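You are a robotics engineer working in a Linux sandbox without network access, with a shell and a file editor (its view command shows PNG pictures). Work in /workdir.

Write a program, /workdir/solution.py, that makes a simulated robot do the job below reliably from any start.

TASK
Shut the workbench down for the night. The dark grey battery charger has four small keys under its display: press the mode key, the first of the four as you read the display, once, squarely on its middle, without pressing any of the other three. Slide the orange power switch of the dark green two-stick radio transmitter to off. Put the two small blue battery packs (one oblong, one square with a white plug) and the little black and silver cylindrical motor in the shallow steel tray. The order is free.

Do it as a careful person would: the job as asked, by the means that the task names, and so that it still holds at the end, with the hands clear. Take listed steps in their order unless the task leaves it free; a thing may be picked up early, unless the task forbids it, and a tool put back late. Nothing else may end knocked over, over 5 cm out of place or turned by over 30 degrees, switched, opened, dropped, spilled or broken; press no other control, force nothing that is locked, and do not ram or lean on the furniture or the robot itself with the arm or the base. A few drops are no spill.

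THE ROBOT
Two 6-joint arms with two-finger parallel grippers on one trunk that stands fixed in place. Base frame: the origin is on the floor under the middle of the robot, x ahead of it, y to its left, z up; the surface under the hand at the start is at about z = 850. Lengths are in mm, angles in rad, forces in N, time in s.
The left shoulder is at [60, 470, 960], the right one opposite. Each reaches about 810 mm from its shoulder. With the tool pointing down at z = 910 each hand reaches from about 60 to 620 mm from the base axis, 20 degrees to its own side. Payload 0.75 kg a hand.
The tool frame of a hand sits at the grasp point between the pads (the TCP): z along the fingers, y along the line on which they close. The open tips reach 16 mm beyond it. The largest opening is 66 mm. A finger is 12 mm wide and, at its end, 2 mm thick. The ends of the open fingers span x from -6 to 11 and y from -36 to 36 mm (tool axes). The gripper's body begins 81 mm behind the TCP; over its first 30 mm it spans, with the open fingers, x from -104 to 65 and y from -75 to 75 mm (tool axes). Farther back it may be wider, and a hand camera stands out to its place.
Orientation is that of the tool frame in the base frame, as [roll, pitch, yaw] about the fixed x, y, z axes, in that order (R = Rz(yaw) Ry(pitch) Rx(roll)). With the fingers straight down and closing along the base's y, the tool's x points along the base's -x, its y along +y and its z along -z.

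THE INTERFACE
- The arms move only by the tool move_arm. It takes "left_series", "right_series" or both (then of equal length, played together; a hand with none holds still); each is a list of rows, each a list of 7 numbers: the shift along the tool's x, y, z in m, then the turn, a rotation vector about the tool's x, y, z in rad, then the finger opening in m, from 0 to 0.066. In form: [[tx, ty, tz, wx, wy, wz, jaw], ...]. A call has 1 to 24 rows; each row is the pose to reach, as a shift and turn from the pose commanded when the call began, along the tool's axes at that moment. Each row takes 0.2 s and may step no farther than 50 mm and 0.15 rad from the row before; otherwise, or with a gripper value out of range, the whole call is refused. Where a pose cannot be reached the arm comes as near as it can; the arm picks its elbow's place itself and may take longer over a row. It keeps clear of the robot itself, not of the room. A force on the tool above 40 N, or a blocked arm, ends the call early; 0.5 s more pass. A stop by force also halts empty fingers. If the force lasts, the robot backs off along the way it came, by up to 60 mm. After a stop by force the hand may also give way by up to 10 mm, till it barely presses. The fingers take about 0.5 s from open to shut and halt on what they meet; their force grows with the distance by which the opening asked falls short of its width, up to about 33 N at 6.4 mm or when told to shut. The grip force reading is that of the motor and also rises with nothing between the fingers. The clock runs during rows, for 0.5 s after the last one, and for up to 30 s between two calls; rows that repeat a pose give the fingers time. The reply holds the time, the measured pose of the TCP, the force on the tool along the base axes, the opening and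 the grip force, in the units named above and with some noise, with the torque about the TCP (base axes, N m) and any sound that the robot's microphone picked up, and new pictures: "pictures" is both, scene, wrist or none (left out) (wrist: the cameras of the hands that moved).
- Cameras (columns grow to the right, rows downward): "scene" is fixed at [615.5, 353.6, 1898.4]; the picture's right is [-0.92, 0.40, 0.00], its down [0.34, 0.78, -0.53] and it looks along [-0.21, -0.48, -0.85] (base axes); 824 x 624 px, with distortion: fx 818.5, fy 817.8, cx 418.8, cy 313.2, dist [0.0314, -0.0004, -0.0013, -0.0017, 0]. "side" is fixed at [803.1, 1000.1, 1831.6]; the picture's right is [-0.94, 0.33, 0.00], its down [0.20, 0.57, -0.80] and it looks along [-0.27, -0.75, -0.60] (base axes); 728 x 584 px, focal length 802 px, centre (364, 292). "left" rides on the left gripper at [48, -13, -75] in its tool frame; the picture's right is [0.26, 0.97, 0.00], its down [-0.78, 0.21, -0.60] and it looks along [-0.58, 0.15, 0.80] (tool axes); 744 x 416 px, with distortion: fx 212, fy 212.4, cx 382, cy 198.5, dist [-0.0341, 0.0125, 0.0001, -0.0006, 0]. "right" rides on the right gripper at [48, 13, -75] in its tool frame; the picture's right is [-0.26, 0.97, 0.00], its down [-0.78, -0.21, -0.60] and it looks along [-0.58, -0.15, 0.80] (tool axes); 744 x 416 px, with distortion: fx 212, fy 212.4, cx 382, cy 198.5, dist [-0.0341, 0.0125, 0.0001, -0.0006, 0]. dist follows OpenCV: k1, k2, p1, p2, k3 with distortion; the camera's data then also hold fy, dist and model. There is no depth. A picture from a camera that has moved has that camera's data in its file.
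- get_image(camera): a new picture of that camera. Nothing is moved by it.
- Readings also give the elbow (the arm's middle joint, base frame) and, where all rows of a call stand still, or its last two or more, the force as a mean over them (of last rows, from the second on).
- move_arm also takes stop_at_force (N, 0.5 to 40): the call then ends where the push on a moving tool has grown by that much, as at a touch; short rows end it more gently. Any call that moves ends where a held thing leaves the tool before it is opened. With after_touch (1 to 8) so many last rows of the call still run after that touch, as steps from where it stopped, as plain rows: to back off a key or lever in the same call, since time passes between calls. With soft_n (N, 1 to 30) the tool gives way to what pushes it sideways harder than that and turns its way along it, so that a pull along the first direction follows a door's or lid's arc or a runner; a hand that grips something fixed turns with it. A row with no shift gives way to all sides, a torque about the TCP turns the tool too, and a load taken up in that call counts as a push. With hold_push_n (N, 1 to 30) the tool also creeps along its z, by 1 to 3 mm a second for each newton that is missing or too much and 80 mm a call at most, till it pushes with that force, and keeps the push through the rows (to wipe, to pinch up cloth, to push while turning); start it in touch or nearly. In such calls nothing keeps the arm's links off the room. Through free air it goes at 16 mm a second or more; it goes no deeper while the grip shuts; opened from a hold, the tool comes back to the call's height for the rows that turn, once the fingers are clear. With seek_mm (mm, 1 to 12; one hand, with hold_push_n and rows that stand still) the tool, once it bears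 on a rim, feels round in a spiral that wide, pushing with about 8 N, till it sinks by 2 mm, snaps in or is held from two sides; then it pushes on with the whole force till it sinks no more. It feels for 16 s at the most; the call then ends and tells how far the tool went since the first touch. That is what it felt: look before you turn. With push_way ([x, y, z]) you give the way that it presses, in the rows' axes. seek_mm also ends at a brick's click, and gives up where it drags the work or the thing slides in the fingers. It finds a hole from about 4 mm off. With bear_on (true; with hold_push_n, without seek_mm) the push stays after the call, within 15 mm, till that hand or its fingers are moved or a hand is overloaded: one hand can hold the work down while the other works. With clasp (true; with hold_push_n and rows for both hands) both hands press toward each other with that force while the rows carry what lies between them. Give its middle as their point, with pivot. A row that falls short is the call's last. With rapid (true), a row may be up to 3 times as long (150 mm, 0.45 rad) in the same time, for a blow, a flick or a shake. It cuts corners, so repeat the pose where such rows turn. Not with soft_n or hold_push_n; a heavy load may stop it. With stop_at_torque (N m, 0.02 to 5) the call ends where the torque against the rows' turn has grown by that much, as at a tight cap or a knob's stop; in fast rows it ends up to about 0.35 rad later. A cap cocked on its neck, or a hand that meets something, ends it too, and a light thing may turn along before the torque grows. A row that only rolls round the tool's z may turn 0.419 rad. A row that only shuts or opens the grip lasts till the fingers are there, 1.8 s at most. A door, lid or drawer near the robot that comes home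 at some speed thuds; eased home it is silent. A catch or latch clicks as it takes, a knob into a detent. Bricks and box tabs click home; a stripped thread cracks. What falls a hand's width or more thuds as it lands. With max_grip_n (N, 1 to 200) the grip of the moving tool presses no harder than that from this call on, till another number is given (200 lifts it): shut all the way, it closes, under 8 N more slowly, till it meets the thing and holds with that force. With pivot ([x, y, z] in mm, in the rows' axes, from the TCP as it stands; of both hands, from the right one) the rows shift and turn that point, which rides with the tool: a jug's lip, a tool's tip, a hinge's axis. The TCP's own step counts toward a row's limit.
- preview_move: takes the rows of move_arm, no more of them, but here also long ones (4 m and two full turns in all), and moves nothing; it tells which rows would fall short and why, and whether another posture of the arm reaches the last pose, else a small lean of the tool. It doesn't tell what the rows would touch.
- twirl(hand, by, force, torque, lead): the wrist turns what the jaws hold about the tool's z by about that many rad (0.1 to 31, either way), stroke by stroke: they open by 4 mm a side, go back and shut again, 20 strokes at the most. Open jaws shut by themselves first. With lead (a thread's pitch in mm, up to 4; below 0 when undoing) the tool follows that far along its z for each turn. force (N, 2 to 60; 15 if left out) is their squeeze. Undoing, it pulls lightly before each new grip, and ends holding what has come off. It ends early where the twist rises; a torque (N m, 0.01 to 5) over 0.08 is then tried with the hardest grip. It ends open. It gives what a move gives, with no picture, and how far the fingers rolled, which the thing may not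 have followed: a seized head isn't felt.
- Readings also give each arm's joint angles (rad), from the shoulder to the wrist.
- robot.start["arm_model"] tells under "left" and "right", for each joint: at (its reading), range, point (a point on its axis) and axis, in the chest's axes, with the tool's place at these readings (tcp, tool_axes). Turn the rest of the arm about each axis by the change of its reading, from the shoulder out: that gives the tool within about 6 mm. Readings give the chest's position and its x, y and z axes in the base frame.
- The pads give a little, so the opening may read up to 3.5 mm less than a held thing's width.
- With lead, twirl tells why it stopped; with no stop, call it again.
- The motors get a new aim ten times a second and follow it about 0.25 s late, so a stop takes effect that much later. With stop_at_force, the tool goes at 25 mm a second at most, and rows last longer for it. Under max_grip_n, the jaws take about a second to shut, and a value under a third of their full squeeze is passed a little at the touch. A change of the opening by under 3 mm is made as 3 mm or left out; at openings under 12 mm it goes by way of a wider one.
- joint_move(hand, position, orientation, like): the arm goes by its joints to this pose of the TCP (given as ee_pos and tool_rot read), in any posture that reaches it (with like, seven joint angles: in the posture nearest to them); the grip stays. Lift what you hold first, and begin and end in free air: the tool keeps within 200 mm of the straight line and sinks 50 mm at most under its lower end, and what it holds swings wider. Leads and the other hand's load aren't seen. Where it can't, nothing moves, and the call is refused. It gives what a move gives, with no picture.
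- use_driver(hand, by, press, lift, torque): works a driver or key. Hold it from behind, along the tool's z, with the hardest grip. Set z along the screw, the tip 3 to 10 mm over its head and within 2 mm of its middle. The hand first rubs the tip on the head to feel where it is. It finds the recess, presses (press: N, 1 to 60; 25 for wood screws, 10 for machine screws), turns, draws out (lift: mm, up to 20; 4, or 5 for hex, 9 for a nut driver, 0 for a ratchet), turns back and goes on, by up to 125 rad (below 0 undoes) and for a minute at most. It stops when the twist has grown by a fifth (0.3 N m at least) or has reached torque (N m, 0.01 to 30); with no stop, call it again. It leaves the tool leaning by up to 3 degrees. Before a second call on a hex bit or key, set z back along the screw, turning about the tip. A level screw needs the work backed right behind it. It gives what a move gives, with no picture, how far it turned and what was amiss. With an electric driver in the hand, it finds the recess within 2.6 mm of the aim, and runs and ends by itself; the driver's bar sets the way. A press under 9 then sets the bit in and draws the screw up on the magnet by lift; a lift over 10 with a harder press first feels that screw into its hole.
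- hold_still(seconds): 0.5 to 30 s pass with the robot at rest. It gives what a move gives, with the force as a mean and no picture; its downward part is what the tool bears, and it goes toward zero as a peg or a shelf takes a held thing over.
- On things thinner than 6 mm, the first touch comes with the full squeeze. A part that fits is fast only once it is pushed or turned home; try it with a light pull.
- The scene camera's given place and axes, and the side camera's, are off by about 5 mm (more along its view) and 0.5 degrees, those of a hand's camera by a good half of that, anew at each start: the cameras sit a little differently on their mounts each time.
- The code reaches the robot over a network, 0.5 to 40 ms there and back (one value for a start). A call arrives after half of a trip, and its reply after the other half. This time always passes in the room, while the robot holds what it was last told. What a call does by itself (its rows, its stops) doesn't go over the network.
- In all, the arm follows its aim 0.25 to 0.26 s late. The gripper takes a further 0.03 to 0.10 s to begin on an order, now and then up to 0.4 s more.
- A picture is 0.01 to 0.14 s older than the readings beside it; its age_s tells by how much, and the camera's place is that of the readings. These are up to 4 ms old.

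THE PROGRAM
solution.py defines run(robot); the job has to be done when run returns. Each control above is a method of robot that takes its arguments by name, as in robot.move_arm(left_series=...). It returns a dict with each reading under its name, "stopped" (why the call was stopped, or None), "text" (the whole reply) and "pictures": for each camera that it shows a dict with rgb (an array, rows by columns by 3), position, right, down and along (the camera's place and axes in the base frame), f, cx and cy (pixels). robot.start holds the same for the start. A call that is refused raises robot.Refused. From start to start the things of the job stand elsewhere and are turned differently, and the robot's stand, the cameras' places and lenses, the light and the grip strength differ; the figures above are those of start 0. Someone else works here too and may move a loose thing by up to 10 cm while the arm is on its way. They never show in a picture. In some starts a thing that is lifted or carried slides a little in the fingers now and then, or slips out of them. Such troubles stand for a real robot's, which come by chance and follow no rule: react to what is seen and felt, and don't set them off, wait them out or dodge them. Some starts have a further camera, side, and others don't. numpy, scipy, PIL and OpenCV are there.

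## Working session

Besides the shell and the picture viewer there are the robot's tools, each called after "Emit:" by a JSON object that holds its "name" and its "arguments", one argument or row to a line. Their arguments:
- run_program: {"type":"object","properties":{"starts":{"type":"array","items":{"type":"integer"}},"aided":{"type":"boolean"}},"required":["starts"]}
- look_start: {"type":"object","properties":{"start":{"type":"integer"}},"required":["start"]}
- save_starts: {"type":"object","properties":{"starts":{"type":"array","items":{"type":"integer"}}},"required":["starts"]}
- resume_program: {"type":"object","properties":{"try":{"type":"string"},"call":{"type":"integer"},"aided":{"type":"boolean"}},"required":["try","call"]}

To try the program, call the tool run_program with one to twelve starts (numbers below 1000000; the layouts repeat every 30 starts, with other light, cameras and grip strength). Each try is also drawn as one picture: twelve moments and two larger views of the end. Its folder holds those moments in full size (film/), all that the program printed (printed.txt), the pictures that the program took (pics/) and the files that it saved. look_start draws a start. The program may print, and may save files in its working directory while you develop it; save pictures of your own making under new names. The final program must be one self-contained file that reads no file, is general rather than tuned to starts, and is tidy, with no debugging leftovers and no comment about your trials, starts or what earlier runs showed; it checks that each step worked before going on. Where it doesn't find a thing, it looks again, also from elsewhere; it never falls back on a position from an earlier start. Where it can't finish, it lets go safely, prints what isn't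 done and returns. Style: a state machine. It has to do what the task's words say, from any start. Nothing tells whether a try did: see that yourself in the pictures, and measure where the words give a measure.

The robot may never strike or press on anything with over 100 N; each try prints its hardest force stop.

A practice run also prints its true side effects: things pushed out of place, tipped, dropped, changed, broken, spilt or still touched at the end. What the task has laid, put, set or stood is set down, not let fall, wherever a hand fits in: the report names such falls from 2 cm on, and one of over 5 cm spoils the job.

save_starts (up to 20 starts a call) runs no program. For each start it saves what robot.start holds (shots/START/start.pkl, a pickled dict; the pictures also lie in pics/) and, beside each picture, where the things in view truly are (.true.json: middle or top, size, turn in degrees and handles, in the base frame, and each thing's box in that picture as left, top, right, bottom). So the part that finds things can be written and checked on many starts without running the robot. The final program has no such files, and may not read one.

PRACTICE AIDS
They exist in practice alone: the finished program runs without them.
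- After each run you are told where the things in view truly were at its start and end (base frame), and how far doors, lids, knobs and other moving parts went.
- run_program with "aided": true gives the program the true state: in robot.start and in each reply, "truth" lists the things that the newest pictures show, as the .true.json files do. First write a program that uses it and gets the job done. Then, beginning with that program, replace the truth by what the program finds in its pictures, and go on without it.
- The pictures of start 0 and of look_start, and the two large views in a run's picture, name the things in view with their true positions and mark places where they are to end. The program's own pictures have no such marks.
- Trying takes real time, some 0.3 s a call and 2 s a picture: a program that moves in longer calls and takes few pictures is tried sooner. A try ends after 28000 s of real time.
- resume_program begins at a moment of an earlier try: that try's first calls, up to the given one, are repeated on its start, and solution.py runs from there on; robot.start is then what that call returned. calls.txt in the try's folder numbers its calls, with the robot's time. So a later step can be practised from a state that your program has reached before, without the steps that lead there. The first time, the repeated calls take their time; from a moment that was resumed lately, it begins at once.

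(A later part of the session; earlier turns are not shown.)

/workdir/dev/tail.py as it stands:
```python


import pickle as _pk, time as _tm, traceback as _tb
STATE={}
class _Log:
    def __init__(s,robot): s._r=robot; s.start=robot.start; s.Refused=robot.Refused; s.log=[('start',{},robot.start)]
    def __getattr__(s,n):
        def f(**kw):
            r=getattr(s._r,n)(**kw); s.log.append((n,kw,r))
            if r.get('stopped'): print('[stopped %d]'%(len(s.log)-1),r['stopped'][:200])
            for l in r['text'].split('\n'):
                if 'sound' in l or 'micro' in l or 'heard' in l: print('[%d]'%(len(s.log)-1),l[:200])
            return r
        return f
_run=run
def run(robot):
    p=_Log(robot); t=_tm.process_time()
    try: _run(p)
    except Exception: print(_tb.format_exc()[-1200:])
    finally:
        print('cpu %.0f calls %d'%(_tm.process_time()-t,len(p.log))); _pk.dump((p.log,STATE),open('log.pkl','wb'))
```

```bash
cd /workdir/dev; wc -l p*_*.py tail.py rp.py x1.py m7.py; cat p1_geom.py p2_cam.py
```

```text
  124 p1_geom.py
  292 p2_cam.py
  195 p3_arm.py
  184 p4_find.py
  182 p5_plan.py
   21 tail.py
   26 rp.py
   51 x1.py
   35 m7.py
 1110 total
"""Shuts the workbench down: packs and motor into the tray, transmitter off, charger mode key pressed.

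Lengths are in mm and angles in rad, in the base frame. The arms are soft and their readings are some degrees
off, so the program first calibrates them on the bench top's mottling and then works from the hand cameras.
"""
from dataclasses import dataclass

import cv2
import numpy as np
from scipy import ndimage
from scipy.optimize import least_squares
from scipy.spatial.transform import Rotation

BENCH_Z = 850.0
UP = np.array([0.0, 0.0, 1.0])
OPEN = 66.0
TIP = 16.0
deg = np.radians


class Trouble(Exception):
    """A step did not work out."""


# ---------------------------------------------------------------------------------------------- geometry

def turn(axis, angle):
    """Rotation matrices about x, y or z (axis 0, 1, 2), for any array of angles."""
    angle = np.asarray(angle, float)
    a, b = (axis + 1) % 3, (axis + 2) % 3
    R = np.zeros(angle.shape + (3, 3))
    R[..., axis, axis] = 1
    R[..., a, a] = R[..., b, b] = np.cos(angle)
    R[..., b, a], R[..., a, b] = np.sin(angle), -np.sin(angle)
    return R


def flipped(R):
    return np.swapaxes(R, -1, -2)


def unit(v):
    return v / np.linalg.norm(v, axis=-1, keepdims=True)


def wrap(angle, period=2 * np.pi):
    return (angle + period / 2) % period - period / 2


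def squared_up(axes):
    """The rotation matrix whose columns are nearest to the three given axes."""
    u, _, vt = np.linalg.svd(np.array(axes, float).T)
    return u @ vt


def combinations(*values):
    return [v.ravel() for v in np.meshgrid(*values, indexing="ij")]


def tool_frame(heading, lean, roll):
    """Tool axes that lean from straight down toward a heading, and are then rolled about the fingers."""
    return turn(2, heading) @ turn(1, np.pi - np.asarray(lean)) @ turn(2, roll)


def block(middle, size):
    """The corners of a box."""
    return np.array(middle, float) + np.stack(combinations(*[[-s / 2, s / 2] for s in size]), 1)


def box_surface(middle, size, pitch):
    grid = np.stack(combinations(*[np.linspace(-s / 2, s / 2, int(s / pitch) + 2) for s in size]), 1)
    return grid[np.isclose(np.abs(grid), np.array(size) / 2).any(1)] + middle


class Chain:
    """Kinematics of one arm: waist, shoulder, elbow and a roll-pitch-roll wrist, zero when stretched along x."""

    def __init__(self, model, chest):
        used = [0, 1, 3, 4, 5, 6]
        points = np.array(model["point"])[used] + chest
        tcp = np.array(model["tcp"]) + chest
        self.shoulder = points[1]
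        self.upper, self.fore, self.hand = np.linalg.norm(np.diff([*points[[1, 2, 4]], tcp], axis=0), axis=1)
        angles = self.inverse(squared_up(model["tool_axes"]), tcp)
        sense = np.sign((self.joint_axes(angles)[0] * np.array(model["axis"])[used]).sum(1))
        ends = angles + sense * (np.array(model["range"])[used].T - np.array(model["at"])[used])
        self.low, self.high = ends.min(0), ends.max(0)

    def links(self, q):
        """Elbow, wrist, tool axes and TCP."""
        upper = turn(2, q[..., 0]) @ turn(1, q[..., 1])
        fore = upper @ turn(1, q[..., 2])
        R = fore @ turn(0, q[..., 3]) @ turn(1, q[..., 4]) @ turn(0, q[..., 5]) @ turn(1, np.pi / 2)
        elbow = self.shoulder + self.upper * upper[..., 0]
        wrist = elbow + self.fore * fore[..., 0]
        return elbow, wrist, R, wrist + self.hand * R[..., 2]

    def forward(self, q):
        return self.links(q)[2:]

    def inverse(self, R, tcp):
        """Joint angles with the elbow up; NaN where the pose is out of reach."""
        d = tcp - self.hand * R[..., 2] - self.shoulder
        cosine = ((d ** 2).sum(-1) - self.upper ** 2 - self.fore ** 2) / (2 * self.upper * self.fore)
        bend = np.arccos(np.where(np.abs(cosine) <= 1, cosine, np.nan))
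        waist = np.arctan2(d[..., 1], d[..., 0])
        pitch = (-np.arctan2(d[..., 2], np.hypot(d[..., 0], d[..., 1]))
                 - np.arctan2(self.fore * np.sin(bend), self.upper + self.fore * np.cos(bend)))
        M = flipped(turn(2, waist) @ turn(1, pitch + bend)) @ R @ turn(1, -np.pi / 2)
        return np.stack([waist, pitch, bend, np.arctan2(M[..., 1, 0], -M[..., 2, 0]),
                         np.arccos(np.clip(M[..., 0, 0], -1, 1)), np.arctan2(M[..., 0, 1], M[..., 0, 2])], -1)

    def joint_axes(self, q):
        """Each joint's axis, and a point on it."""
        elbow, wrist, R, _ = self.links(q)
        side = turn(2, q[0])[:, 1]
        across = (turn(2, q[0]) @ turn(1, q[1] + q[2]) @ turn(0, q[3]))[:, 1]
        axes = np.array([UP, side, side, unit(wrist - elbow), across, R[:, 2]])
        return axes, np.array([self.shoulder, self.shoulder, elbow, wrist, wrist, wrist])

    def levers(self, q, point):
        """How a point that rides on the hand moves with each joint (6 x 3)."""
        axes, origins = self.joint_axes(q)
        return np.cross(axes, point - origins)


# ---------------------------------------------------------------------------------------------- the hand

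# Height along the tool's z, least and greatest x, and thickness of a finger.
FINGER_SECTIONS = np.array([(16, -2, 9, 1.5), (0, -8, 12, 8), (-25, -18, 18, 17), (-40, -27, 29, 27),
                            (-55, -27, 29, 27), (-74, -19, 19, 27)], float)
# Middle and size of the boxes that hold the gripper's body.
BODY_BOXES = [((0, 0, -86), (38, 150, 26)), ((0, 0, -97), (66, 110, 4)), ((-3, 0, -117), (52, 48, 40)),
              ((-78, 0, -120), (52, 44, 42)), ((-42, 0, -127), (30, 22, 20)), ((0, 0, -176), (40, 52, 80)),
              ((54, 0, -82), (20, 46, 20))]
BODY = np.vstack([box_surface(*box, pitch=20) for box in BODY_BOXES])
PAD = np.array([3.4, 0, TIP])


def finger_points(opening, side, z=np.linspace(-74, TIP, 13)):
    """Points on one finger's outline in tool axes."""
    back, front, thick = (np.interp(-z, -FINGER_SECTIONS[:, 0], FINGER_SECTIONS[:, k]) for k in (1, 2, 3))
    return np.vstack([np.c_[back + a * (front - back), side * (opening / 2 + b * thick), z]
                      for a in (0, 0.5, 1) for b in (0, 1)])


def hand_points(opening, lowest=TIP):
    """Points on the whole hand, down to a given height along the fingers."""
    return np.vstack([BODY, *(finger_points(opening, side, np.linspace(-74, lowest, 7)) for side in (1, -1))])


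def tip_points(opening):
    return np.vstack([finger_points(opening, side, np.linspace(-20, TIP, 7)) for side in (1, -1)])


# ---------------------------------------------------------------------------------------------- pictures

def grown(mask, radius):
    kernel = cv2.getStructuringElement(cv2.MORPH_ELLIPSE, (2 * abs(radius) + 1,) * 2)
    return (cv2.dilate if radius > 0 else cv2.erode)(mask.astype(np.uint8), kernel) > 0


def blur(image, sigma):
    return cv2.GaussianBlur(np.asarray(image, np.float32), (0, 0), sigma)


def sample(image, pixels):
    """Image values at a two-dimensional array of pixel places; zero outside the image."""
    return cv2.remap(np.asarray(image, np.float32), pixels.astype(np.float32), None, cv2.INTER_LINEAR)


class View:
    """A hand camera's picture with its colour classes, placed by the arm's present calibration."""

    def __init__(self, arm, picture):
        self.arm, self.angles = arm, arm.read
        self.rgb = np.asarray(picture["rgb"])
        self.focal = np.array([picture["f"], picture.get("fy", picture["f"])])
        self.middle = np.array([picture["cx"], picture["cy"]])
        self.distortion = np.array(picture.get("dist", np.zeros(5)), float)
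        self.place()
        self.clear = ~grown(self.own_hand(arm.opening), 3)
        red, green, blue = np.log(blur(self.rgb, 0.7) + 4).transpose(2, 0, 1)
        warm, cool, bright = red - green, blue - green, np.maximum(red, green)
        self.bench = (warm > 0.27) & (warm < 1.15) & (np.abs(cool + 0.02) < 0.16) & (red > 3.4)
        self.mat = (warm < -0.25) & (cool > 0) & (cool < -0.55 * warm) & (green > 4.1)
        around = np.log(cv2.medianBlur(self.rgb, 15) + np.float32(4))
        on_grey = grown((np.ptp(around, axis=2) < 0.22) & (around[..., 1] < 4.95), -1)
        tint = (warm - around[..., 0] + around[..., 1]) * on_grey
        colour = blur(self.rgb[..., 0], 0.7) - blur(self.rgb[..., 1], 0.7)
        usual = np.subtract(*cv2.medianBlur(self.rgb, 61).astype(np.float32).transpose(2, 0, 1)[:2])
        faded = np.clip(1.3 - 1.5 * np.abs(colour) / np.maximum(np.abs(usual), 35), 0, 1)
        cues = {"ground": (self.bench | self.mat) - 0.5,
                "blue": ((cool > 0.3) & (cool > -0.9 * warm)) - 0.5,
                "steel": ((np.abs(cool) < 0.3) & (np.abs(warm) < 0.27)) - 0.5,
                "metal": faded * (np.abs(cool) < 0.3) * np.where(bright < 5.1, 1, 0.5) - 0.5,
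                "red": (warm > 0.4) - 0.5,
                "orange": ((warm > 0.45) & (cool < -0.2) & (red > 4.6)) - 0.5,
                "pale": np.clip(np.minimum(red, green) - 4.55, -0.5, 0.5),
                "grey": on_grey - 0.5,
                "print": np.clip(bright - around[..., :2].max(2), -0.1, 0.6) * on_grey,
                "red print": np.clip(4 * tint, -0.3, 0.6),
                "green print": np.clip(-4 * tint, -0.3, 0.6)}
        self.cues = {name: cue.astype(np.float16) for name, cue in cues.items()}

    def place(self):
        self.axes, self.position = self.arm.camera_pose(self.angles, self.arm.error)

    def own_hand(self, opening):
        R, tcp = self.arm.chain.forward(self.angles + self.arm.error[:6])
        mask = np.zeros(self.rgb.shape[:2], np.uint8)
        for side in (1, -1):
            local = (finger_points(opening, side) @ R.T + tcp - self.position) @ self.axes
            outline = self.to_pixels(local[local[:, 2] > 5]).clip(-3000, 3000)
            cv2.fillConvexPoly(mask, cv2.convexHull(outline.astype(np.int32)), 1)
        return mask

    def to_pixels(self, local):
        x, y = local[..., 0] / local[..., 2], local[..., 1] / local[..., 2]
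        k1, k2, p1, p2, k3 = self.distortion
        r2 = x * x + y * y
        gain = 1 + r2 * (k1 + r2 * (k2 + r2 * k3))
        return np.stack([x * gain + 2 * p1 * x * y + p2 * (r2 + 2 * x * x),
                         y * gain + 2 * p2 * x * y + p1 * (r2 + 2 * y * y)], -1) * self.focal + self.middle

    def project(self, points):
        """Pixel places of points; those far outside the field of view fall off the picture."""
        local = (points - self.position) @ self.axes
        outside = np.hypot(local[..., 0], local[..., 1]) > 2.4 * local[..., 2]
        local[outside] = UP
        pixels = self.to_pixels(local)
        pixels[outside] = -50
        return pixels

    def sees(self, points):
        """Which of a list of points are in the picture and not behind the fingers."""
        return sample(self.clear, self.project(np.atleast_2d(points))[None])[0] > 0.99


# ---------------------------------------------------------------------------------------------- calibration

class Calibration:
    """Finds each arm's joint offsets and camera seat, so that all its views of the bench's mottling agree."""

    SPREAD = np.r_[deg([1.2, 0.4, 0.4, 3, 3, 3, 0.3, 0.3, 0.3]), 2.5, 2.5, 2.5]
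    CELL, PATCH = 1.5, 14
    PLANE = np.stack([*np.meshgrid(np.arange(200, 640, CELL), np.arange(-680, 680, CELL))], -1)
    PLANE = np.concatenate([PLANE, np.full_like(PLANE[..., :1], BENCH_Z)], -1)

    def __init__(self, arms):
        self.arms, self.views, self.textures, self.pairs = arms, [], [], []

    def add(self, view, search):
        """Takes in a new view; tells how many patches tie it to the earlier ones."""
        self.views.append(view)
        self.textures.append(self.texture(view))
        ties = self.tie(len(self.views) - 1, search)
        if ties:
            self.solve()
            self.textures[-1] = self.texture(view)
            if search > 10:
                self.textures = [self.texture(v) for v in self.views]
        return ties

    def polish(self):
        """Matches all views afresh, now that they nearly agree; tells the mean mismatch in rad."""
        self.textures = [self.texture(v) for v in self.views]
        self.pairs = []
        for index in range(len(self.views)):
            self.tie(index, 6)
        return self.solve() if self.pairs else np.inf

    def texture(self, view):
        """The mottling as seen from above, evened out in contrast, and where it is known."""
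        height = view.position[2] - BENCH_Z
        pixels = view.project(self.PLANE)
        known = sample(grown(view.bench & view.clear, -3), pixels) > 0.99
        known &= np.linalg.norm(self.PLANE - view.position, axis=-1) < 2.6 * height
        linear = view.rgb.astype(np.float32) ** 2.2
        pigment = np.log(np.maximum(linear[..., 0] - linear[..., 1], 50))
        flat = sample(blur(pigment, max(0.8, 130 / height)), pixels)

        def mean(image, sigma):
            return blur(image * known, sigma) / np.maximum(blur(known, sigma), 1e-3)

        detail = (mean(flat, 1) - mean(flat, 4)) * known
        return detail / (np.sqrt(mean(detail ** 2, 6)) + 2e-3), known

    def tie(self, index, search):
        known = self.textures[index][1]
        overlap = [(known & other[1]).sum() for other in self.textures[:index]]
        ties = 0
        for other in np.argsort(overlap)[::-1][:4]:
            found = self.match(self.textures[index], self.textures[other], search)
            if len(found):
                found = found[np.linspace(0, len(found) - 1, min(len(found), 30)).astype(int)]
                rays = [unit((self.PLANE[0, 0] + np.c_[cells * self.CELL, np.zeros(len(cells))] - view.position)
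                             @ view.axes) for cells, view in ((found[:, :2], self.views[index]),
                                                              (found[:, 2:], self.views[other]))]
                self.pairs.append((np.tile([index, other], (len(found), 1)), np.stack(rays, 1)))
                ties += len(found)
        return ties

    def match(self, first, second, search):
        """Cells of the first texture and the places where they show in the second."""
        half, size = self.PATCH, 2 * self.PATCH + 1
        share = [cv2.blur(known.astype(np.float32), (size, size)) for _, known in (first, second)]
        spots = np.argwhere(((share[0] > 0.8) & (share[1] > 0.6))[half:-half:12, half:-half:12]) * 12 + half
        padded, found = np.pad(second[0], search), []
        for r, c in spots[::len(spots) // 150 + 1]:
            score = cv2.matchTemplate(padded[r - half:r + half + 1 + 2 * search, c - half:c + half + 1 + 2 * search],
                                      first[0][r - half:r + half + 1, c - half:c + half + 1], cv2.TM_CCORR) / size ** 2
            _, best, _, (i, j) = cv2.minMaxLoc(score)
            if best > 0.35 and 0 < min(i, j) and max(i, j) < 2 * search:
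                di, dj = (0.5 * (a - b) / min(a - 2 * best + b, -1e-6)
                          for a, b in (score[j, [i - 1, i + 1]], score[[j - 1, j + 1], i]))
                found.append((c, r, c + i + di - search, r + j + dj - search))
        found = np.array(found).reshape(-1, 4)
        if len(found) >= 10:
            _, agree = cv2.findHomography(found[:, :2], found[:, 2:], cv2.RANSAC, 1.0)
            if agree is not None and agree.sum() >= max(10, 0.25 * len(found)):
                return found[agree.ravel() > 0]
        return found[:0]

    def solve(self):
        which, rays = (np.concatenate(part) for part in zip(*self.pairs))
        angles = np.array([view.angles for view in self.views])
        owned = [np.array([view.arm is arm for view in self.views]) for arm in self.arms]

        def mismatch(scaled):
            axes, position = np.zeros((len(angles), 3, 3)), np.zeros((len(angles), 3))
            for arm, own, error in zip(self.arms, owned, scaled.reshape(len(self.arms), -1) * self.SPREAD):
                axes[own], position[own] = arm.camera_pose(angles[own], error)
            way, origin = np.einsum("nkij,nkj->nki", axes[which], rays), position[which]
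            reach = (BENCH_Z - origin[..., 2]) / np.minimum(way[..., 2], -0.05)
            hit = origin + way * reach[..., None]
            return (hit[:, 0, :2] - hit[:, 1, :2]) / reach.mean(1, keepdims=True)

        def residual(scaled):
            miss = mismatch(scaled).ravel() / 0.003
            return np.r_[miss / (1 + miss ** 2) ** 0.25, scaled]

        fit = least_squares(residual, np.ravel([arm.error / self.SPREAD for arm in self.arms]),
                            method="lm", ftol=1e-4, diff_step=None)
        for arm, error in zip(self.arms, fit.x.reshape(len(self.arms), -1) * self.SPREAD):
            arm.error = error
        for view in self.views:
            view.place()
        return np.median(np.linalg.norm(mismatch(fit.x), axis=1))


# ---------------------------------------------------------------------------------------------- free space

class Room:
    """What stands on the bench: the space through which no view has seen the bare bench or the mat."""

    CELL, CEILING = 5.0, BENCH_Z + 215
    CORNER = np.array([232.5, -647.5, BENCH_Z + 7.5])
    SHAPE = (128, 240, 42)

    def __init__(self):
        self.cells = (np.indices(self.SHAPE).transpose(1, 2, 3, 0) * self.CELL + self.CORNER).astype(np.float32)
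        self.free = np.zeros(self.SHAPE, bool)
        self.hidden = np.zeros(self.SHAPE, np.uint8)
        self.solid = self.field = None
        self.things = {}

    def carve(self, view):
        ground = grown(grown(view.bench | view.mat, -2), 1)
        left = ~self.free
        u, v = np.rint(view.project(self.cells[left])).astype(int).T
        inside = (u >= 0) & (u < ground.shape[1]) & (v >= 0) & (v < ground.shape[0])
        u, v = u * inside, v * inside
        seen = inside & view.clear[v, u]
        self.free[left] = seen & ground[v, u]
        self.hidden[left] += seen

    def note(self, name, fit, boxes):
        """Puts a recognised thing's own boxes in the place of its rough hull."""
        self.things[name] = fit, np.array(boxes, float)
        low, high = (extreme(np.vstack([block(*box) for box in boxes]), axis=0) for extreme in (np.min, np.max))
        top = high[2] + (high - low)[:2].min()
        own = fit.to_own(self.cells)
        self.free |= ((own > low - 12) & (own < np.r_[high[:2], top] + 12)).all(-1)

    def open_cone(self, apex, toward):
        """Frees the space over a spot that was seen from a certain place."""
        along = (self.cells - apex) @ unit(toward - apex)
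        self.free |= (along > -10) & (((self.cells - apex) ** 2).sum(-1) - along ** 2 < 38 ** 2)

    def update(self):
        parts, _ = ndimage.label(~self.free & (self.hidden >= 3), np.ones((3, 3, 3)))
        standing = np.unique(parts[..., 0])
        self.solid = np.isin(parts, standing[standing > 0])
        depth = np.where(self.solid, 0.5 - ndimage.distance_transform_cdt(self.solid),
                         ndimage.distance_transform_edt(~self.solid) - 0.5)
        self.field = depth.astype(np.float32) * self.CELL

    def distance(self, points, ignore=None):
        """How far points are from the nearest thing; before the first look, from the height the hands start at."""
        if self.field is None:
            return points[..., 2] - self.CEILING
        flat = points.reshape(-1, 3)
        index = (flat - self.CORNER) / self.CELL
        inside = np.clip(index, 0, np.array(self.SHAPE) - 1)
        gap = ndimage.map_coordinates(self.field, inside.T, order=1)
        beyond = np.linalg.norm(index - inside, axis=-1) * self.CELL
        gap = np.where(beyond > 0, np.hypot(np.maximum(gap, 0), beyond), gap)
        low = np.flatnonzero(flat[:, 2] < BENCH_Z + 110)
        for name, (fit, boxes) in self.things.items():
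            if name != ignore:
                near = low[np.abs(flat[low, :2] - fit.position[:2]).max(1, initial=0) < boxes[:, 1].max() / 2 + 70]
                out = np.abs(fit.to_own(flat[near])[:, None] - boxes[:, 0]) - boxes[:, 1] / 2
                signed = np.linalg.norm(np.maximum(out, 0), axis=-1) + np.minimum(out.max(-1), 0)
                gap[near] = np.minimum(gap[near], signed.min(1))
        return gap.reshape(points.shape[:-1])
```

```bash
cd /workdir/dev; cat p3_arm.py p4_find.py
```

```text
# ---------------------------------------------------------------------------------------------- motion

class Stopped(Trouble):
    """The robot ended a move early."""


class Friction:
    """Learns how far each joint comes to rest from its command, by posture and by the way it last turned."""

    SAG = np.array([0, 0.010, 0.005, 0, 0, 0])
    BAND = np.array([0.003, 0.018, 0.010, 0.004, 0.004, 0.005])

    def __init__(self):
        self.seen = []

    def note(self, q, way, lag):
        self.seen = self.seen[-79:] + [(q, way, lag)]

    def lag(self, q, way):
        """Reading less command, for rows of joint angles and of the ways (1 or -1) that the joints turn."""
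        lag = self.SAG - self.BAND * way
        if not self.seen:
            return lag
        old_q, old_way, old_lag = map(np.array, zip(*self.seen))
        age = np.arange(len(old_q), 0, -1.0)
        all_q, all_way, all_age = np.r_[old_q, q], np.r_[old_way, way], np.r_[age, np.zeros(len(q))]
        apart = (((all_q[:, None] - old_q) * [0.5, 1, 1, 1, 0.7, 0.4]) ** 2).sum(-1)
        alike = 1 + 0.5 * np.exp(-apart) + 0.08 * np.exp(-10 * apart - np.abs(all_age[:, None] - age) / 3)
        for j in range(6):
            used = np.flatnonzero(old_way[:, j])
            kernel = alike[:, used] * (1 + all_way[:, j, None] * old_way[used, j])
            surprise = old_lag[used, j] - self.SAG[j] + self.BAND[j] * old_way[used, j]
            lag[:, j] += kernel[len(old_q):] @ np.linalg.solve(kernel[used] + 0.05 * np.eye(len(used)), surprise)
        return lag


class Arm:
    """One arm, moved in calibrated joint angles with the joints' friction allowed for."""

    def __init__(self, robot, side, room):
        self.robot, self.side, self.room = robot, side, room
        self.chain = Chain(robot.start["arm_model"][side], np.round(robot.start["chest position"]))
        self.friction = Friction()
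        self.error = np.zeros(12)
        self.take(robot.start)
        self.sent, self.jaw = self.read, self.opening
        R, tcp = self.chain.forward(self.read)
        camera = robot.start["pictures"][side]
        self.seat_axes = R.T @ squared_up([camera[k] for k in ("right", "down", "along")])
        self.seat = R.T @ (np.array(camera["position"]) - tcp)

    def take(self, reply):
        self.reply, self.opening = reply, reply[self.side + "_opening"]
        R = Rotation.from_euler("xyz", reply[self.side + "_tool_rot"]).as_matrix()
        self.read = self.chain.inverse(R, np.array(reply[self.side + "_ee_pos"]))

    @property
    def q(self):
        return self.read + self.error[:6]

    def point(self, on_tool):
        R, tcp = self.chain.forward(self.q)
        return tcp + R @ on_tool

    def camera_pose(self, angles, error):
        R, tcp = self.chain.forward(angles + error[:6])
        return R @ cv2.Rodrigues(error[6:9])[0] @ self.seat_axes, tcp + R @ (self.seat + error[9:])

    def posture(self, R, tcp):
        """Joint angles for poses of the tool; NaN where the arm would be strained."""
        q = self.chain.inverse(R, tcp)
        read = q - self.error[:6]
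        good = ((read > self.chain.low + 0.07) & (read < self.chain.high - 0.07)).all(-1)
        good &= (read[..., 2] > 0.36) & (read[..., 2] < 2.5) & (np.abs(read[..., 3]) < 1.5) & (read[..., 4] > 0.22)
        return np.where(good[..., None], q, np.nan)

    def clearance(self, q, points, ignore=None):
        """Least distance of the forearm and of the given points of the hand from the bench and what is on it."""
        elbow, wrist, R, tcp = self.chain.links(q)
        hand = points @ flipped(R) + tcp[..., None, :]
        forearm = elbow[..., None, :] + np.linspace(0, 1, 13)[:, None] * (wrist - elbow)[..., None, :]
        return np.min([self.room.distance(hand, ignore).min(-1), hand[..., 2].min(-1) - BENCH_Z,
                       self.room.distance(forearm).min(-1) - 26], axis=0)

    def anchor(self):
        """Gives the arm an absolute command, so that the rows that follow start from a known one."""
        R, tcp = self.chain.forward(self.read)
        self.sent = self.read
        self.take(self.robot.joint_move(hand=self.side, position=tcp.tolist(),
                                        orientation=Rotation.from_matrix(R).as_euler("xyz").tolist(),
                                        like=list(map(float, self.reply[self.side + "_joint angles"]))))

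    def strides(self, path, pace):
        """The length of each step of a path, in rows."""
        R, tcp = self.chain.forward(path)
        turned = Rotation.from_matrix(flipped(R[:-1]) @ R[1:]).magnitude()
        return np.maximum(np.linalg.norm(np.diff(tcp, axis=0), axis=1) / pace, turned / 0.145)

    def send(self, commands, **options):
        """Plays commanded joint angles, one row each."""
        commands = np.vstack([self.sent, commands])
        while (long := np.flatnonzero(self.strides(commands, 48) > 1)).size:
            commands = np.insert(commands, long + 1, (commands[long] + commands[long + 1]) / 2, axis=0)
        pictures = options.pop("pictures", "none")
        for first in range(1, len(commands), 24):
            batch = commands[first:first + 24]
            (R0, tcp0), (R, tcp) = self.chain.forward(self.sent), self.chain.forward(batch)
            rows = np.c_[(tcp - tcp0) @ R0 / 1000, Rotation.from_matrix(R0.T @ R).as_rotvec(),
                         np.full(len(batch), min(self.jaw, OPEN) / 1000)]
            self.take(self.robot.move_arm(**{self.side + "_series": rows.tolist()}, **options,
                                          pictures=pictures if first + 24 >= len(commands) else "none"))
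            self.sent = batch[-1]
            if self.reply["stopped"]:
                why = self.reply["stopped"]
                self.anchor()
                raise Stopped(why)

    def commands(self, path, pace):
        """Rows for a close-spaced path of joint angles, at most pace mm apart, and the way each joint turns last."""
        path = np.vstack([self.q, path])
        length = np.r_[0, np.cumsum(self.strides(path, pace) + 1e-9)]
        speed = np.ones(int(length[-1] * 1.04) + 2)
        speed[0], speed[-1] = 0.6, 0.35
        marks = np.r_[0, np.cumsum(speed)] / speed.sum() * length[-1]
        rows = np.stack([np.interp(marks, length, joint) for joint in path.T], 1)
        way = np.zeros_like(rows)
        for k, step in enumerate(np.diff(rows, axis=0)):
            way[k + 1] = np.where(np.abs(step) > 1e-4, np.sign(step), way[k])
        way = way[1:] * (np.ptp(rows, axis=0) > 0.001)
        return np.where(way == 0, self.sent, rows[1:] - self.error[:6] - self.friction.lag(rows[1:], way)), way[-1]

    def follow(self, path, pace=40.0, free=True, **options):
        """Moves along a path; a move that ends in free air teaches the friction model."""
        commands, way = self.commands(path, pace)
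        self.send(np.vstack([commands, commands[-1]]), **options)
        if free:
            self.friction.note(self.q, way, self.read - self.sent)

    def route(self, goal, points):
        """The lowest path to a posture that keeps clear of things, with its clearance."""
        wanted = min(25, *(self.clearance(np.array([self.q, goal]), points) - 3))
        best = None
        for first, second in sorted(zip(*combinations(*[[0, 0.12, 0.25, 0.45]] * 2)), key=sum):
            corners = [self.q, self.q - [0, first, 0, 0, 0, 0], goal - [0, second, 0, 0, 0, 0], goal]
            path = np.vstack([np.linspace(a, b, int(np.abs(b - a).max() / 0.02) + 2)[1:]
                              for a, b in zip(corners, corners[1:])])
            gap = self.clearance(path, points).min()
            if best is None or gap > best[1]:
                best = path, gap
            if gap >= wanted:
                break
        return best

    def travel(self, goal, **options):
        path, gap = self.route(goal, hand_points(max(self.jaw, self.opening)))
        self.follow(path, pace=40 if gap > 20 else 22, **options)

    def straight(self, R, tcp):
        """The path on which the TCP goes straight to a place while the tool turns evenly to the given axes."""
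        R0, start = self.chain.forward(self.q)
        share = np.linspace(0, 1, 25)[1:, None]
        axes = R0 @ Rotation.from_rotvec(share * Rotation.from_matrix(R0.T @ R).as_rotvec()).as_matrix()
        path = self.chain.inverse(axes, start + share * (tcp - start))
        if np.isnan(path).any() or np.abs(np.diff(path, axis=0)).max() > 0.5:
            raise Trouble("a straight move is out of reach")
        return path

    def line(self, R, tcp, pace, **options):
        self.follow(self.straight(R, tcp), pace, **options)

    def home_in(self, R, tcp, tolerance, pace=10.0, tries=3, **options):
        """Goes straight to a pose, and corrects till the fingertips are within the tolerance."""
        for _ in range(tries):
            self.line(R, tcp, pace, **options)
            miss = np.linalg.norm(self.point(PAD) - tcp - R @ PAD)
            if miss < tolerance:
                break
        return miss

    def shift(self, by, pace=20.0, **options):
        R, tcp = self.chain.forward(self.q)
        self.line(R, tcp + by, pace, **options)

    def grip(self, opening, **options):
        self.jaw = opening
        self.send(np.tile(self.sent, (4, 1)), **options)

    def view(self):
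        """The picture that came with the last move, or else a new one."""
        pictures = self.reply.get("pictures") or {}
        if self.side not in pictures:
            pictures = self.robot.get_image(camera=self.side)["pictures"]
        return View(self, pictures[self.side])


# ---------------------------------------------------------------------------------------------- finding things

def disc(middle, radius):
    angle = np.linspace(0, 2 * np.pi, 24, endpoint=False)
    return np.array(middle, float) + radius * np.c_[np.cos(angle), np.sin(angle), 0 * angle]


def roller(start, end, radius):
    """A cylinder that lies along x."""
    return np.vstack([disc((0, 0, x), radius) for x in (start, end)])[:, ::-1]


@dataclass
class Fit:
    """Where a stencil fits best, and how well (1 at best)."""
    position: np.ndarray
    yaw: float
    score: float

    def to_base(self, points):
        return self.position + np.asarray(points, float) @ turn(2, self.yaw).T

    def to_own(self, points):
        return (points - self.position) @ turn(2, self.yaw)


def stencil(patches, yaw, eye, cell, half):
    """Convex patches, each painted 1, 0 or -1, as an eye sees them on the level plane through their origin."""
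    picture = np.zeros((2 * half + 1,) * 2, np.float32)
    for corners, value in patches:
        points = corners @ turn(2, yaw).T
        flat = (eye + (points - eye) * (eye[2] / (eye[2] - points[:, 2:])))[:, :2] / cell + half
        cv2.fillConvexPoly(picture, cv2.convexHull(np.rint(flat * 16).astype(np.int32)), float(value), shift=4)
    return picture / np.where(picture > 0, max((picture > 0).sum(), 1), max((picture < 0).sum(), 1)).astype(np.float32)


def match(views, layers, middle, reach, cell, yaws, allowed=None):
    """Slides and turns a stencil over the level plane round middle; all its layers have to agree with their cues.

    Over a wide reach the stencil is drawn as from straight above, over a short one as each view sees it.
    """
    half = int(1.35 * max(np.linalg.norm(c, axis=1).max() for patches in layers.values() for c, _ in patches) / cell)
    steps = [np.arange(-n, n + 1) * cell for n in (np.ones(2) * reach / cell).astype(int) + half]
    plane = middle + np.stack([*np.meshgrid(*steps), np.zeros((len(steps[1]), len(steps[0])))], -1)
    inner = np.s_[half:-half, half:-half]
    evidence, total = [], 1e-9
    for view in views:
        pixels, away = view.project(plane), np.linalg.norm(plane - view.position, axis=-1)
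        known, sharp = sample(view.clear, pixels), ((view.position[2] - middle[2]) / away) ** 3
        total = total + sharp[inner] * cv2.blur(known, (half, half))[inner] + 0.03
        evidence.append((view.position - middle,
                         {cue: (sample(view.cues[cue], pixels) * known * sharp).astype(np.float32) for cue in layers}))
    if np.max(reach) > 40:
        evidence = [(1e6 * UP, {cue: sum(flat[cue] for _, flat in evidence) for cue in layers})]
    usable = True if allowed is None else allowed(plane[inner])
    best = Fit(middle, 0.0, 0.0)
    for yaw in yaws:
        score = usable * np.prod([np.maximum(sum(
            cv2.matchTemplate(flat[cue], stencil(patches, yaw, eye, cell, half), cv2.TM_CCORR)
            for eye, flat in evidence) / total, 0) for cue, patches in layers.items()], axis=0) ** (1 / len(layers))
        at = np.unravel_index(score.argmax(), score.shape)
        if score[at] > best.score:
            best = Fit(plane[inner][at], yaw, float(score[at]))
    return best


@dataclass
class Shape:
    """A thing's looks and the boxes that it fills, round a point at the given height over the bench."""
    height: float
    layers: dict
    least: float
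    boxes: tuple = ()
    grips: tuple = ()
    from_afar: dict = None
    cell: float = 0.5
    step: float = deg(15)

    def search(self, views, middle, reach, allowed=None):
        """The likeliest place in a wide area."""
        return match(views, self.from_afar or self.layers, np.r_[middle[:2], BENCH_Z + self.height], reach, 1.5,
                     np.arange(0, 2 * np.pi, self.step), allowed)

    def settle(self, views, fit, any_way=True):
        """The exact place near a rough one."""
        yaws = np.arange(0, 2 * np.pi, self.step) if any_way else fit.yaw + self.step * np.arange(-2, 3)
        fit = match(views, self.layers, fit.position, 14, 2 * self.cell, yaws)
        return match(views, self.layers, fit.position, 4, self.cell, fit.yaw + self.step * np.linspace(-0.8, 0.8, 13))


def outline(middle, size, band=4):
    return [(block(middle, np.add(size, (2 * band, 2 * band, 0))), -1), (block(middle, size), 1)]


def on_panel(u, v, rise=0.0):
    """Points of the charger's sloping panel: u along the keys and v up the slope from the mode key's middle."""
    u, v, rise = np.broadcast_arrays(u, v, rise)
    return np.stack([v, -u, rise], -1) @ turn(1, -PANEL_SLOPE).T


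def panel_patch(left, right, low, high):
    return on_panel([left, right, right, left], [low, low, high, high])


def key_square(number, half):
    return panel_patch(KEY_PITCH * number - half, KEY_PITCH * number + half, -half, half)


def key_frames(*numbers):
    """The lines printed round the charger's keys: red for the mode key, green for the last one."""
    return [(key_square(n, half), value) for half, value in ((10.4, -1), (8.4, 1), (7.1, -1), (5, 0)) for n in numbers]


PANEL_SLOPE, KEY_PITCH, KEY_RISE = deg(25.7), 18.1, 2.7
CHARGER = Shape(
    32.5, {"red print": key_frames(0), "green print": key_frames(3), "print": key_frames(0, 1, 2, 3)}, 0.06,
    from_afar={"red print": [(panel_patch(-18, 45, -10, 18), -1), (key_square(0, 8.5), 1)],
               "green print": [(panel_patch(9, 72, -10, 18), -1), (key_square(3, 8.5), 1)],
               "print": [(panel_patch(-22, 76, -12, 18), -1), (panel_patch(-9, 63, -13, 18), 1)],
               "grey": [(panel_patch(-30, 80, -12, 24), 1)],
               "ground": [(block((-42, -27, -30), (16, 100, 0)), 1)]},
    cell=0.25, step=deg(6))

# The transmitter's origin lies midway between its sticks; the switch slides along x, and is off far from them.
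SWITCH_ON, SWITCH_OFF, KNOB_SIZE = -28.5, -38.5, np.array([9.0, 12.0, 7.0])
KNOB = Shape(42, {"orange": outline((0, 0, 0), KNOB_SIZE, 3)}, 0.5, cell=0.25)
TRANSMITTER_FACE = {
    "pale": [(disc((0, y, 0), radius), value)
             for y in (-46.5, 46.5) for radius, value in ((33, -1), (28, 1), (22, -1), (12, 0))],
    "orange": outline((-33, 0, 3), (20, 12, 0), 14)}
TRANSMITTER = Shape(
    38.5, TRANSMITTER_FACE, 0.3,
    boxes=(((-18, 0, -19), (150, 172, 38)), ((70, 0, -15), (32, 96, 20)),
           ((0, -46.5, 18), (12, 12, 36)), ((0, 46.5, 18), (12, 12, 36))),
    from_afar={**TRANSMITTER_FACE, "ground": [(block((-18, 0, 0), (190, 210, 0)), 1), (block((-18, 0, 0), (146, 168, 0)), -1)]},
    step=deg(6))

TRAY_INSIDE, TRAY_FLOOR, TRAY_RIM = np.array([121.0, 76.0]), 2.0, 20.0
TRAY = Shape(
    10, {"steel": [(block((0, 0, 0), (140, 96, 20)), -1),
                   (np.vstack([block((0, 0, 10), (128, 84, 0)), block((0, 0, -10), (123, 78, 0))]), 1),
                   (block((0, 0, 0), (100, 56, 0)), 0)]}, 0.45,
    boxes=(*(((x, 0, 0), (4, 84, 20)) for x in (-62.5, 62.5)), *(((0, y, 0), (129, 4, 20)) for y in (-40, 40))),
    cell=0.75, step=deg(6))

# A grip is the direction in which the fingers close, the least and the greatest width there, and a cost.
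MOTOR_RING = [(block((0, 0, 6.5), (21, 9, 0)), -1), (block((6, 0, 6.5), (4.5, 9, 0)), 0), (block((6, 0, 6.5), (2, 9, 0)), 1)]
ITEMS = {
    "square pack": Shape(
        5.5, {"blue": outline((0, 0, 0), (29.5, 20.5, 11))}, 0.45,
        boxes=(((0, 0, 0), (30, 21, 11)), ((0, 0, 2), (18, 41, 6))),
        grips=((0, 29.5, 30, 0), (np.pi / 2, 20, 41, 30))),
    "oblong pack": Shape(
        5, {"blue": outline((1.2, 0, 0), (35.5, 23, 10)) + [(block((4, 0, 5), (25, 19, 0)), 0)]}, 0.45,
        boxes=(((0, 0, 0), (38, 23, 10)),),
        grips=((np.pi / 2, 23, 23, 0), (0, 38, 38, 8))),
    "motor": Shape(
        7.5, {"metal": [(roller(-15, 23, 11.5), -1), (roller(-10.5, 10.5, 7.5), 1), (roller(10, 20, 1.2), 1),
                        (block((6, 0, 4), (4.5, 15, 6)), 0)], "red": MOTOR_RING}, 0.35,
        boxes=(((0, 0, 0), (21, 15, 15)), ((15, 0, 0), (10, 3, 3))),
        grips=((np.pi / 2, 14, 16, 0), (0, 20, 41, 40)),
        from_afar={"metal": [(roller(-14.5, 14.5, 11.5), -1), (roller(-10.5, 10.5, 7.5), 1)],
                   "ground": [(roller(-22, 22, 17), 1), (roller(-13.5, 13.5, 10), 0)]}),
}
MOTOR_ON_STEEL = Shape(9.5, {"red": MOTOR_RING, "steel": [(block((6, 0, 3), (18, 24, 0)), 1)]}, 0.3,
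                       boxes=(((6, 0, 0), (34, 15, 15)),))


def spot(shapes, views, middle, reach, allowed, doubt=1.0):
    """Finds those of the named shapes that lie in an area, each at a place of its own."""
    found, sought = {}, dict(shapes)

    def vacant(places):
        taken = [np.linalg.norm((places - fit.position)[..., :2], axis=-1) < 18 for fit in found.values()]
        return allowed(places) & ~np.any(taken, axis=0)

    while sought:
        fits = {name: shape.settle(views, shape.search(views, middle, reach, vacant)) for name, shape in sought.items()}
        name = max(fits, key=lambda n: fits[n].score)
        if fits[name].score >= doubt * sought.pop(name).least and vacant(fits[name].position):
            found[name] = fits[name]
    return found
```

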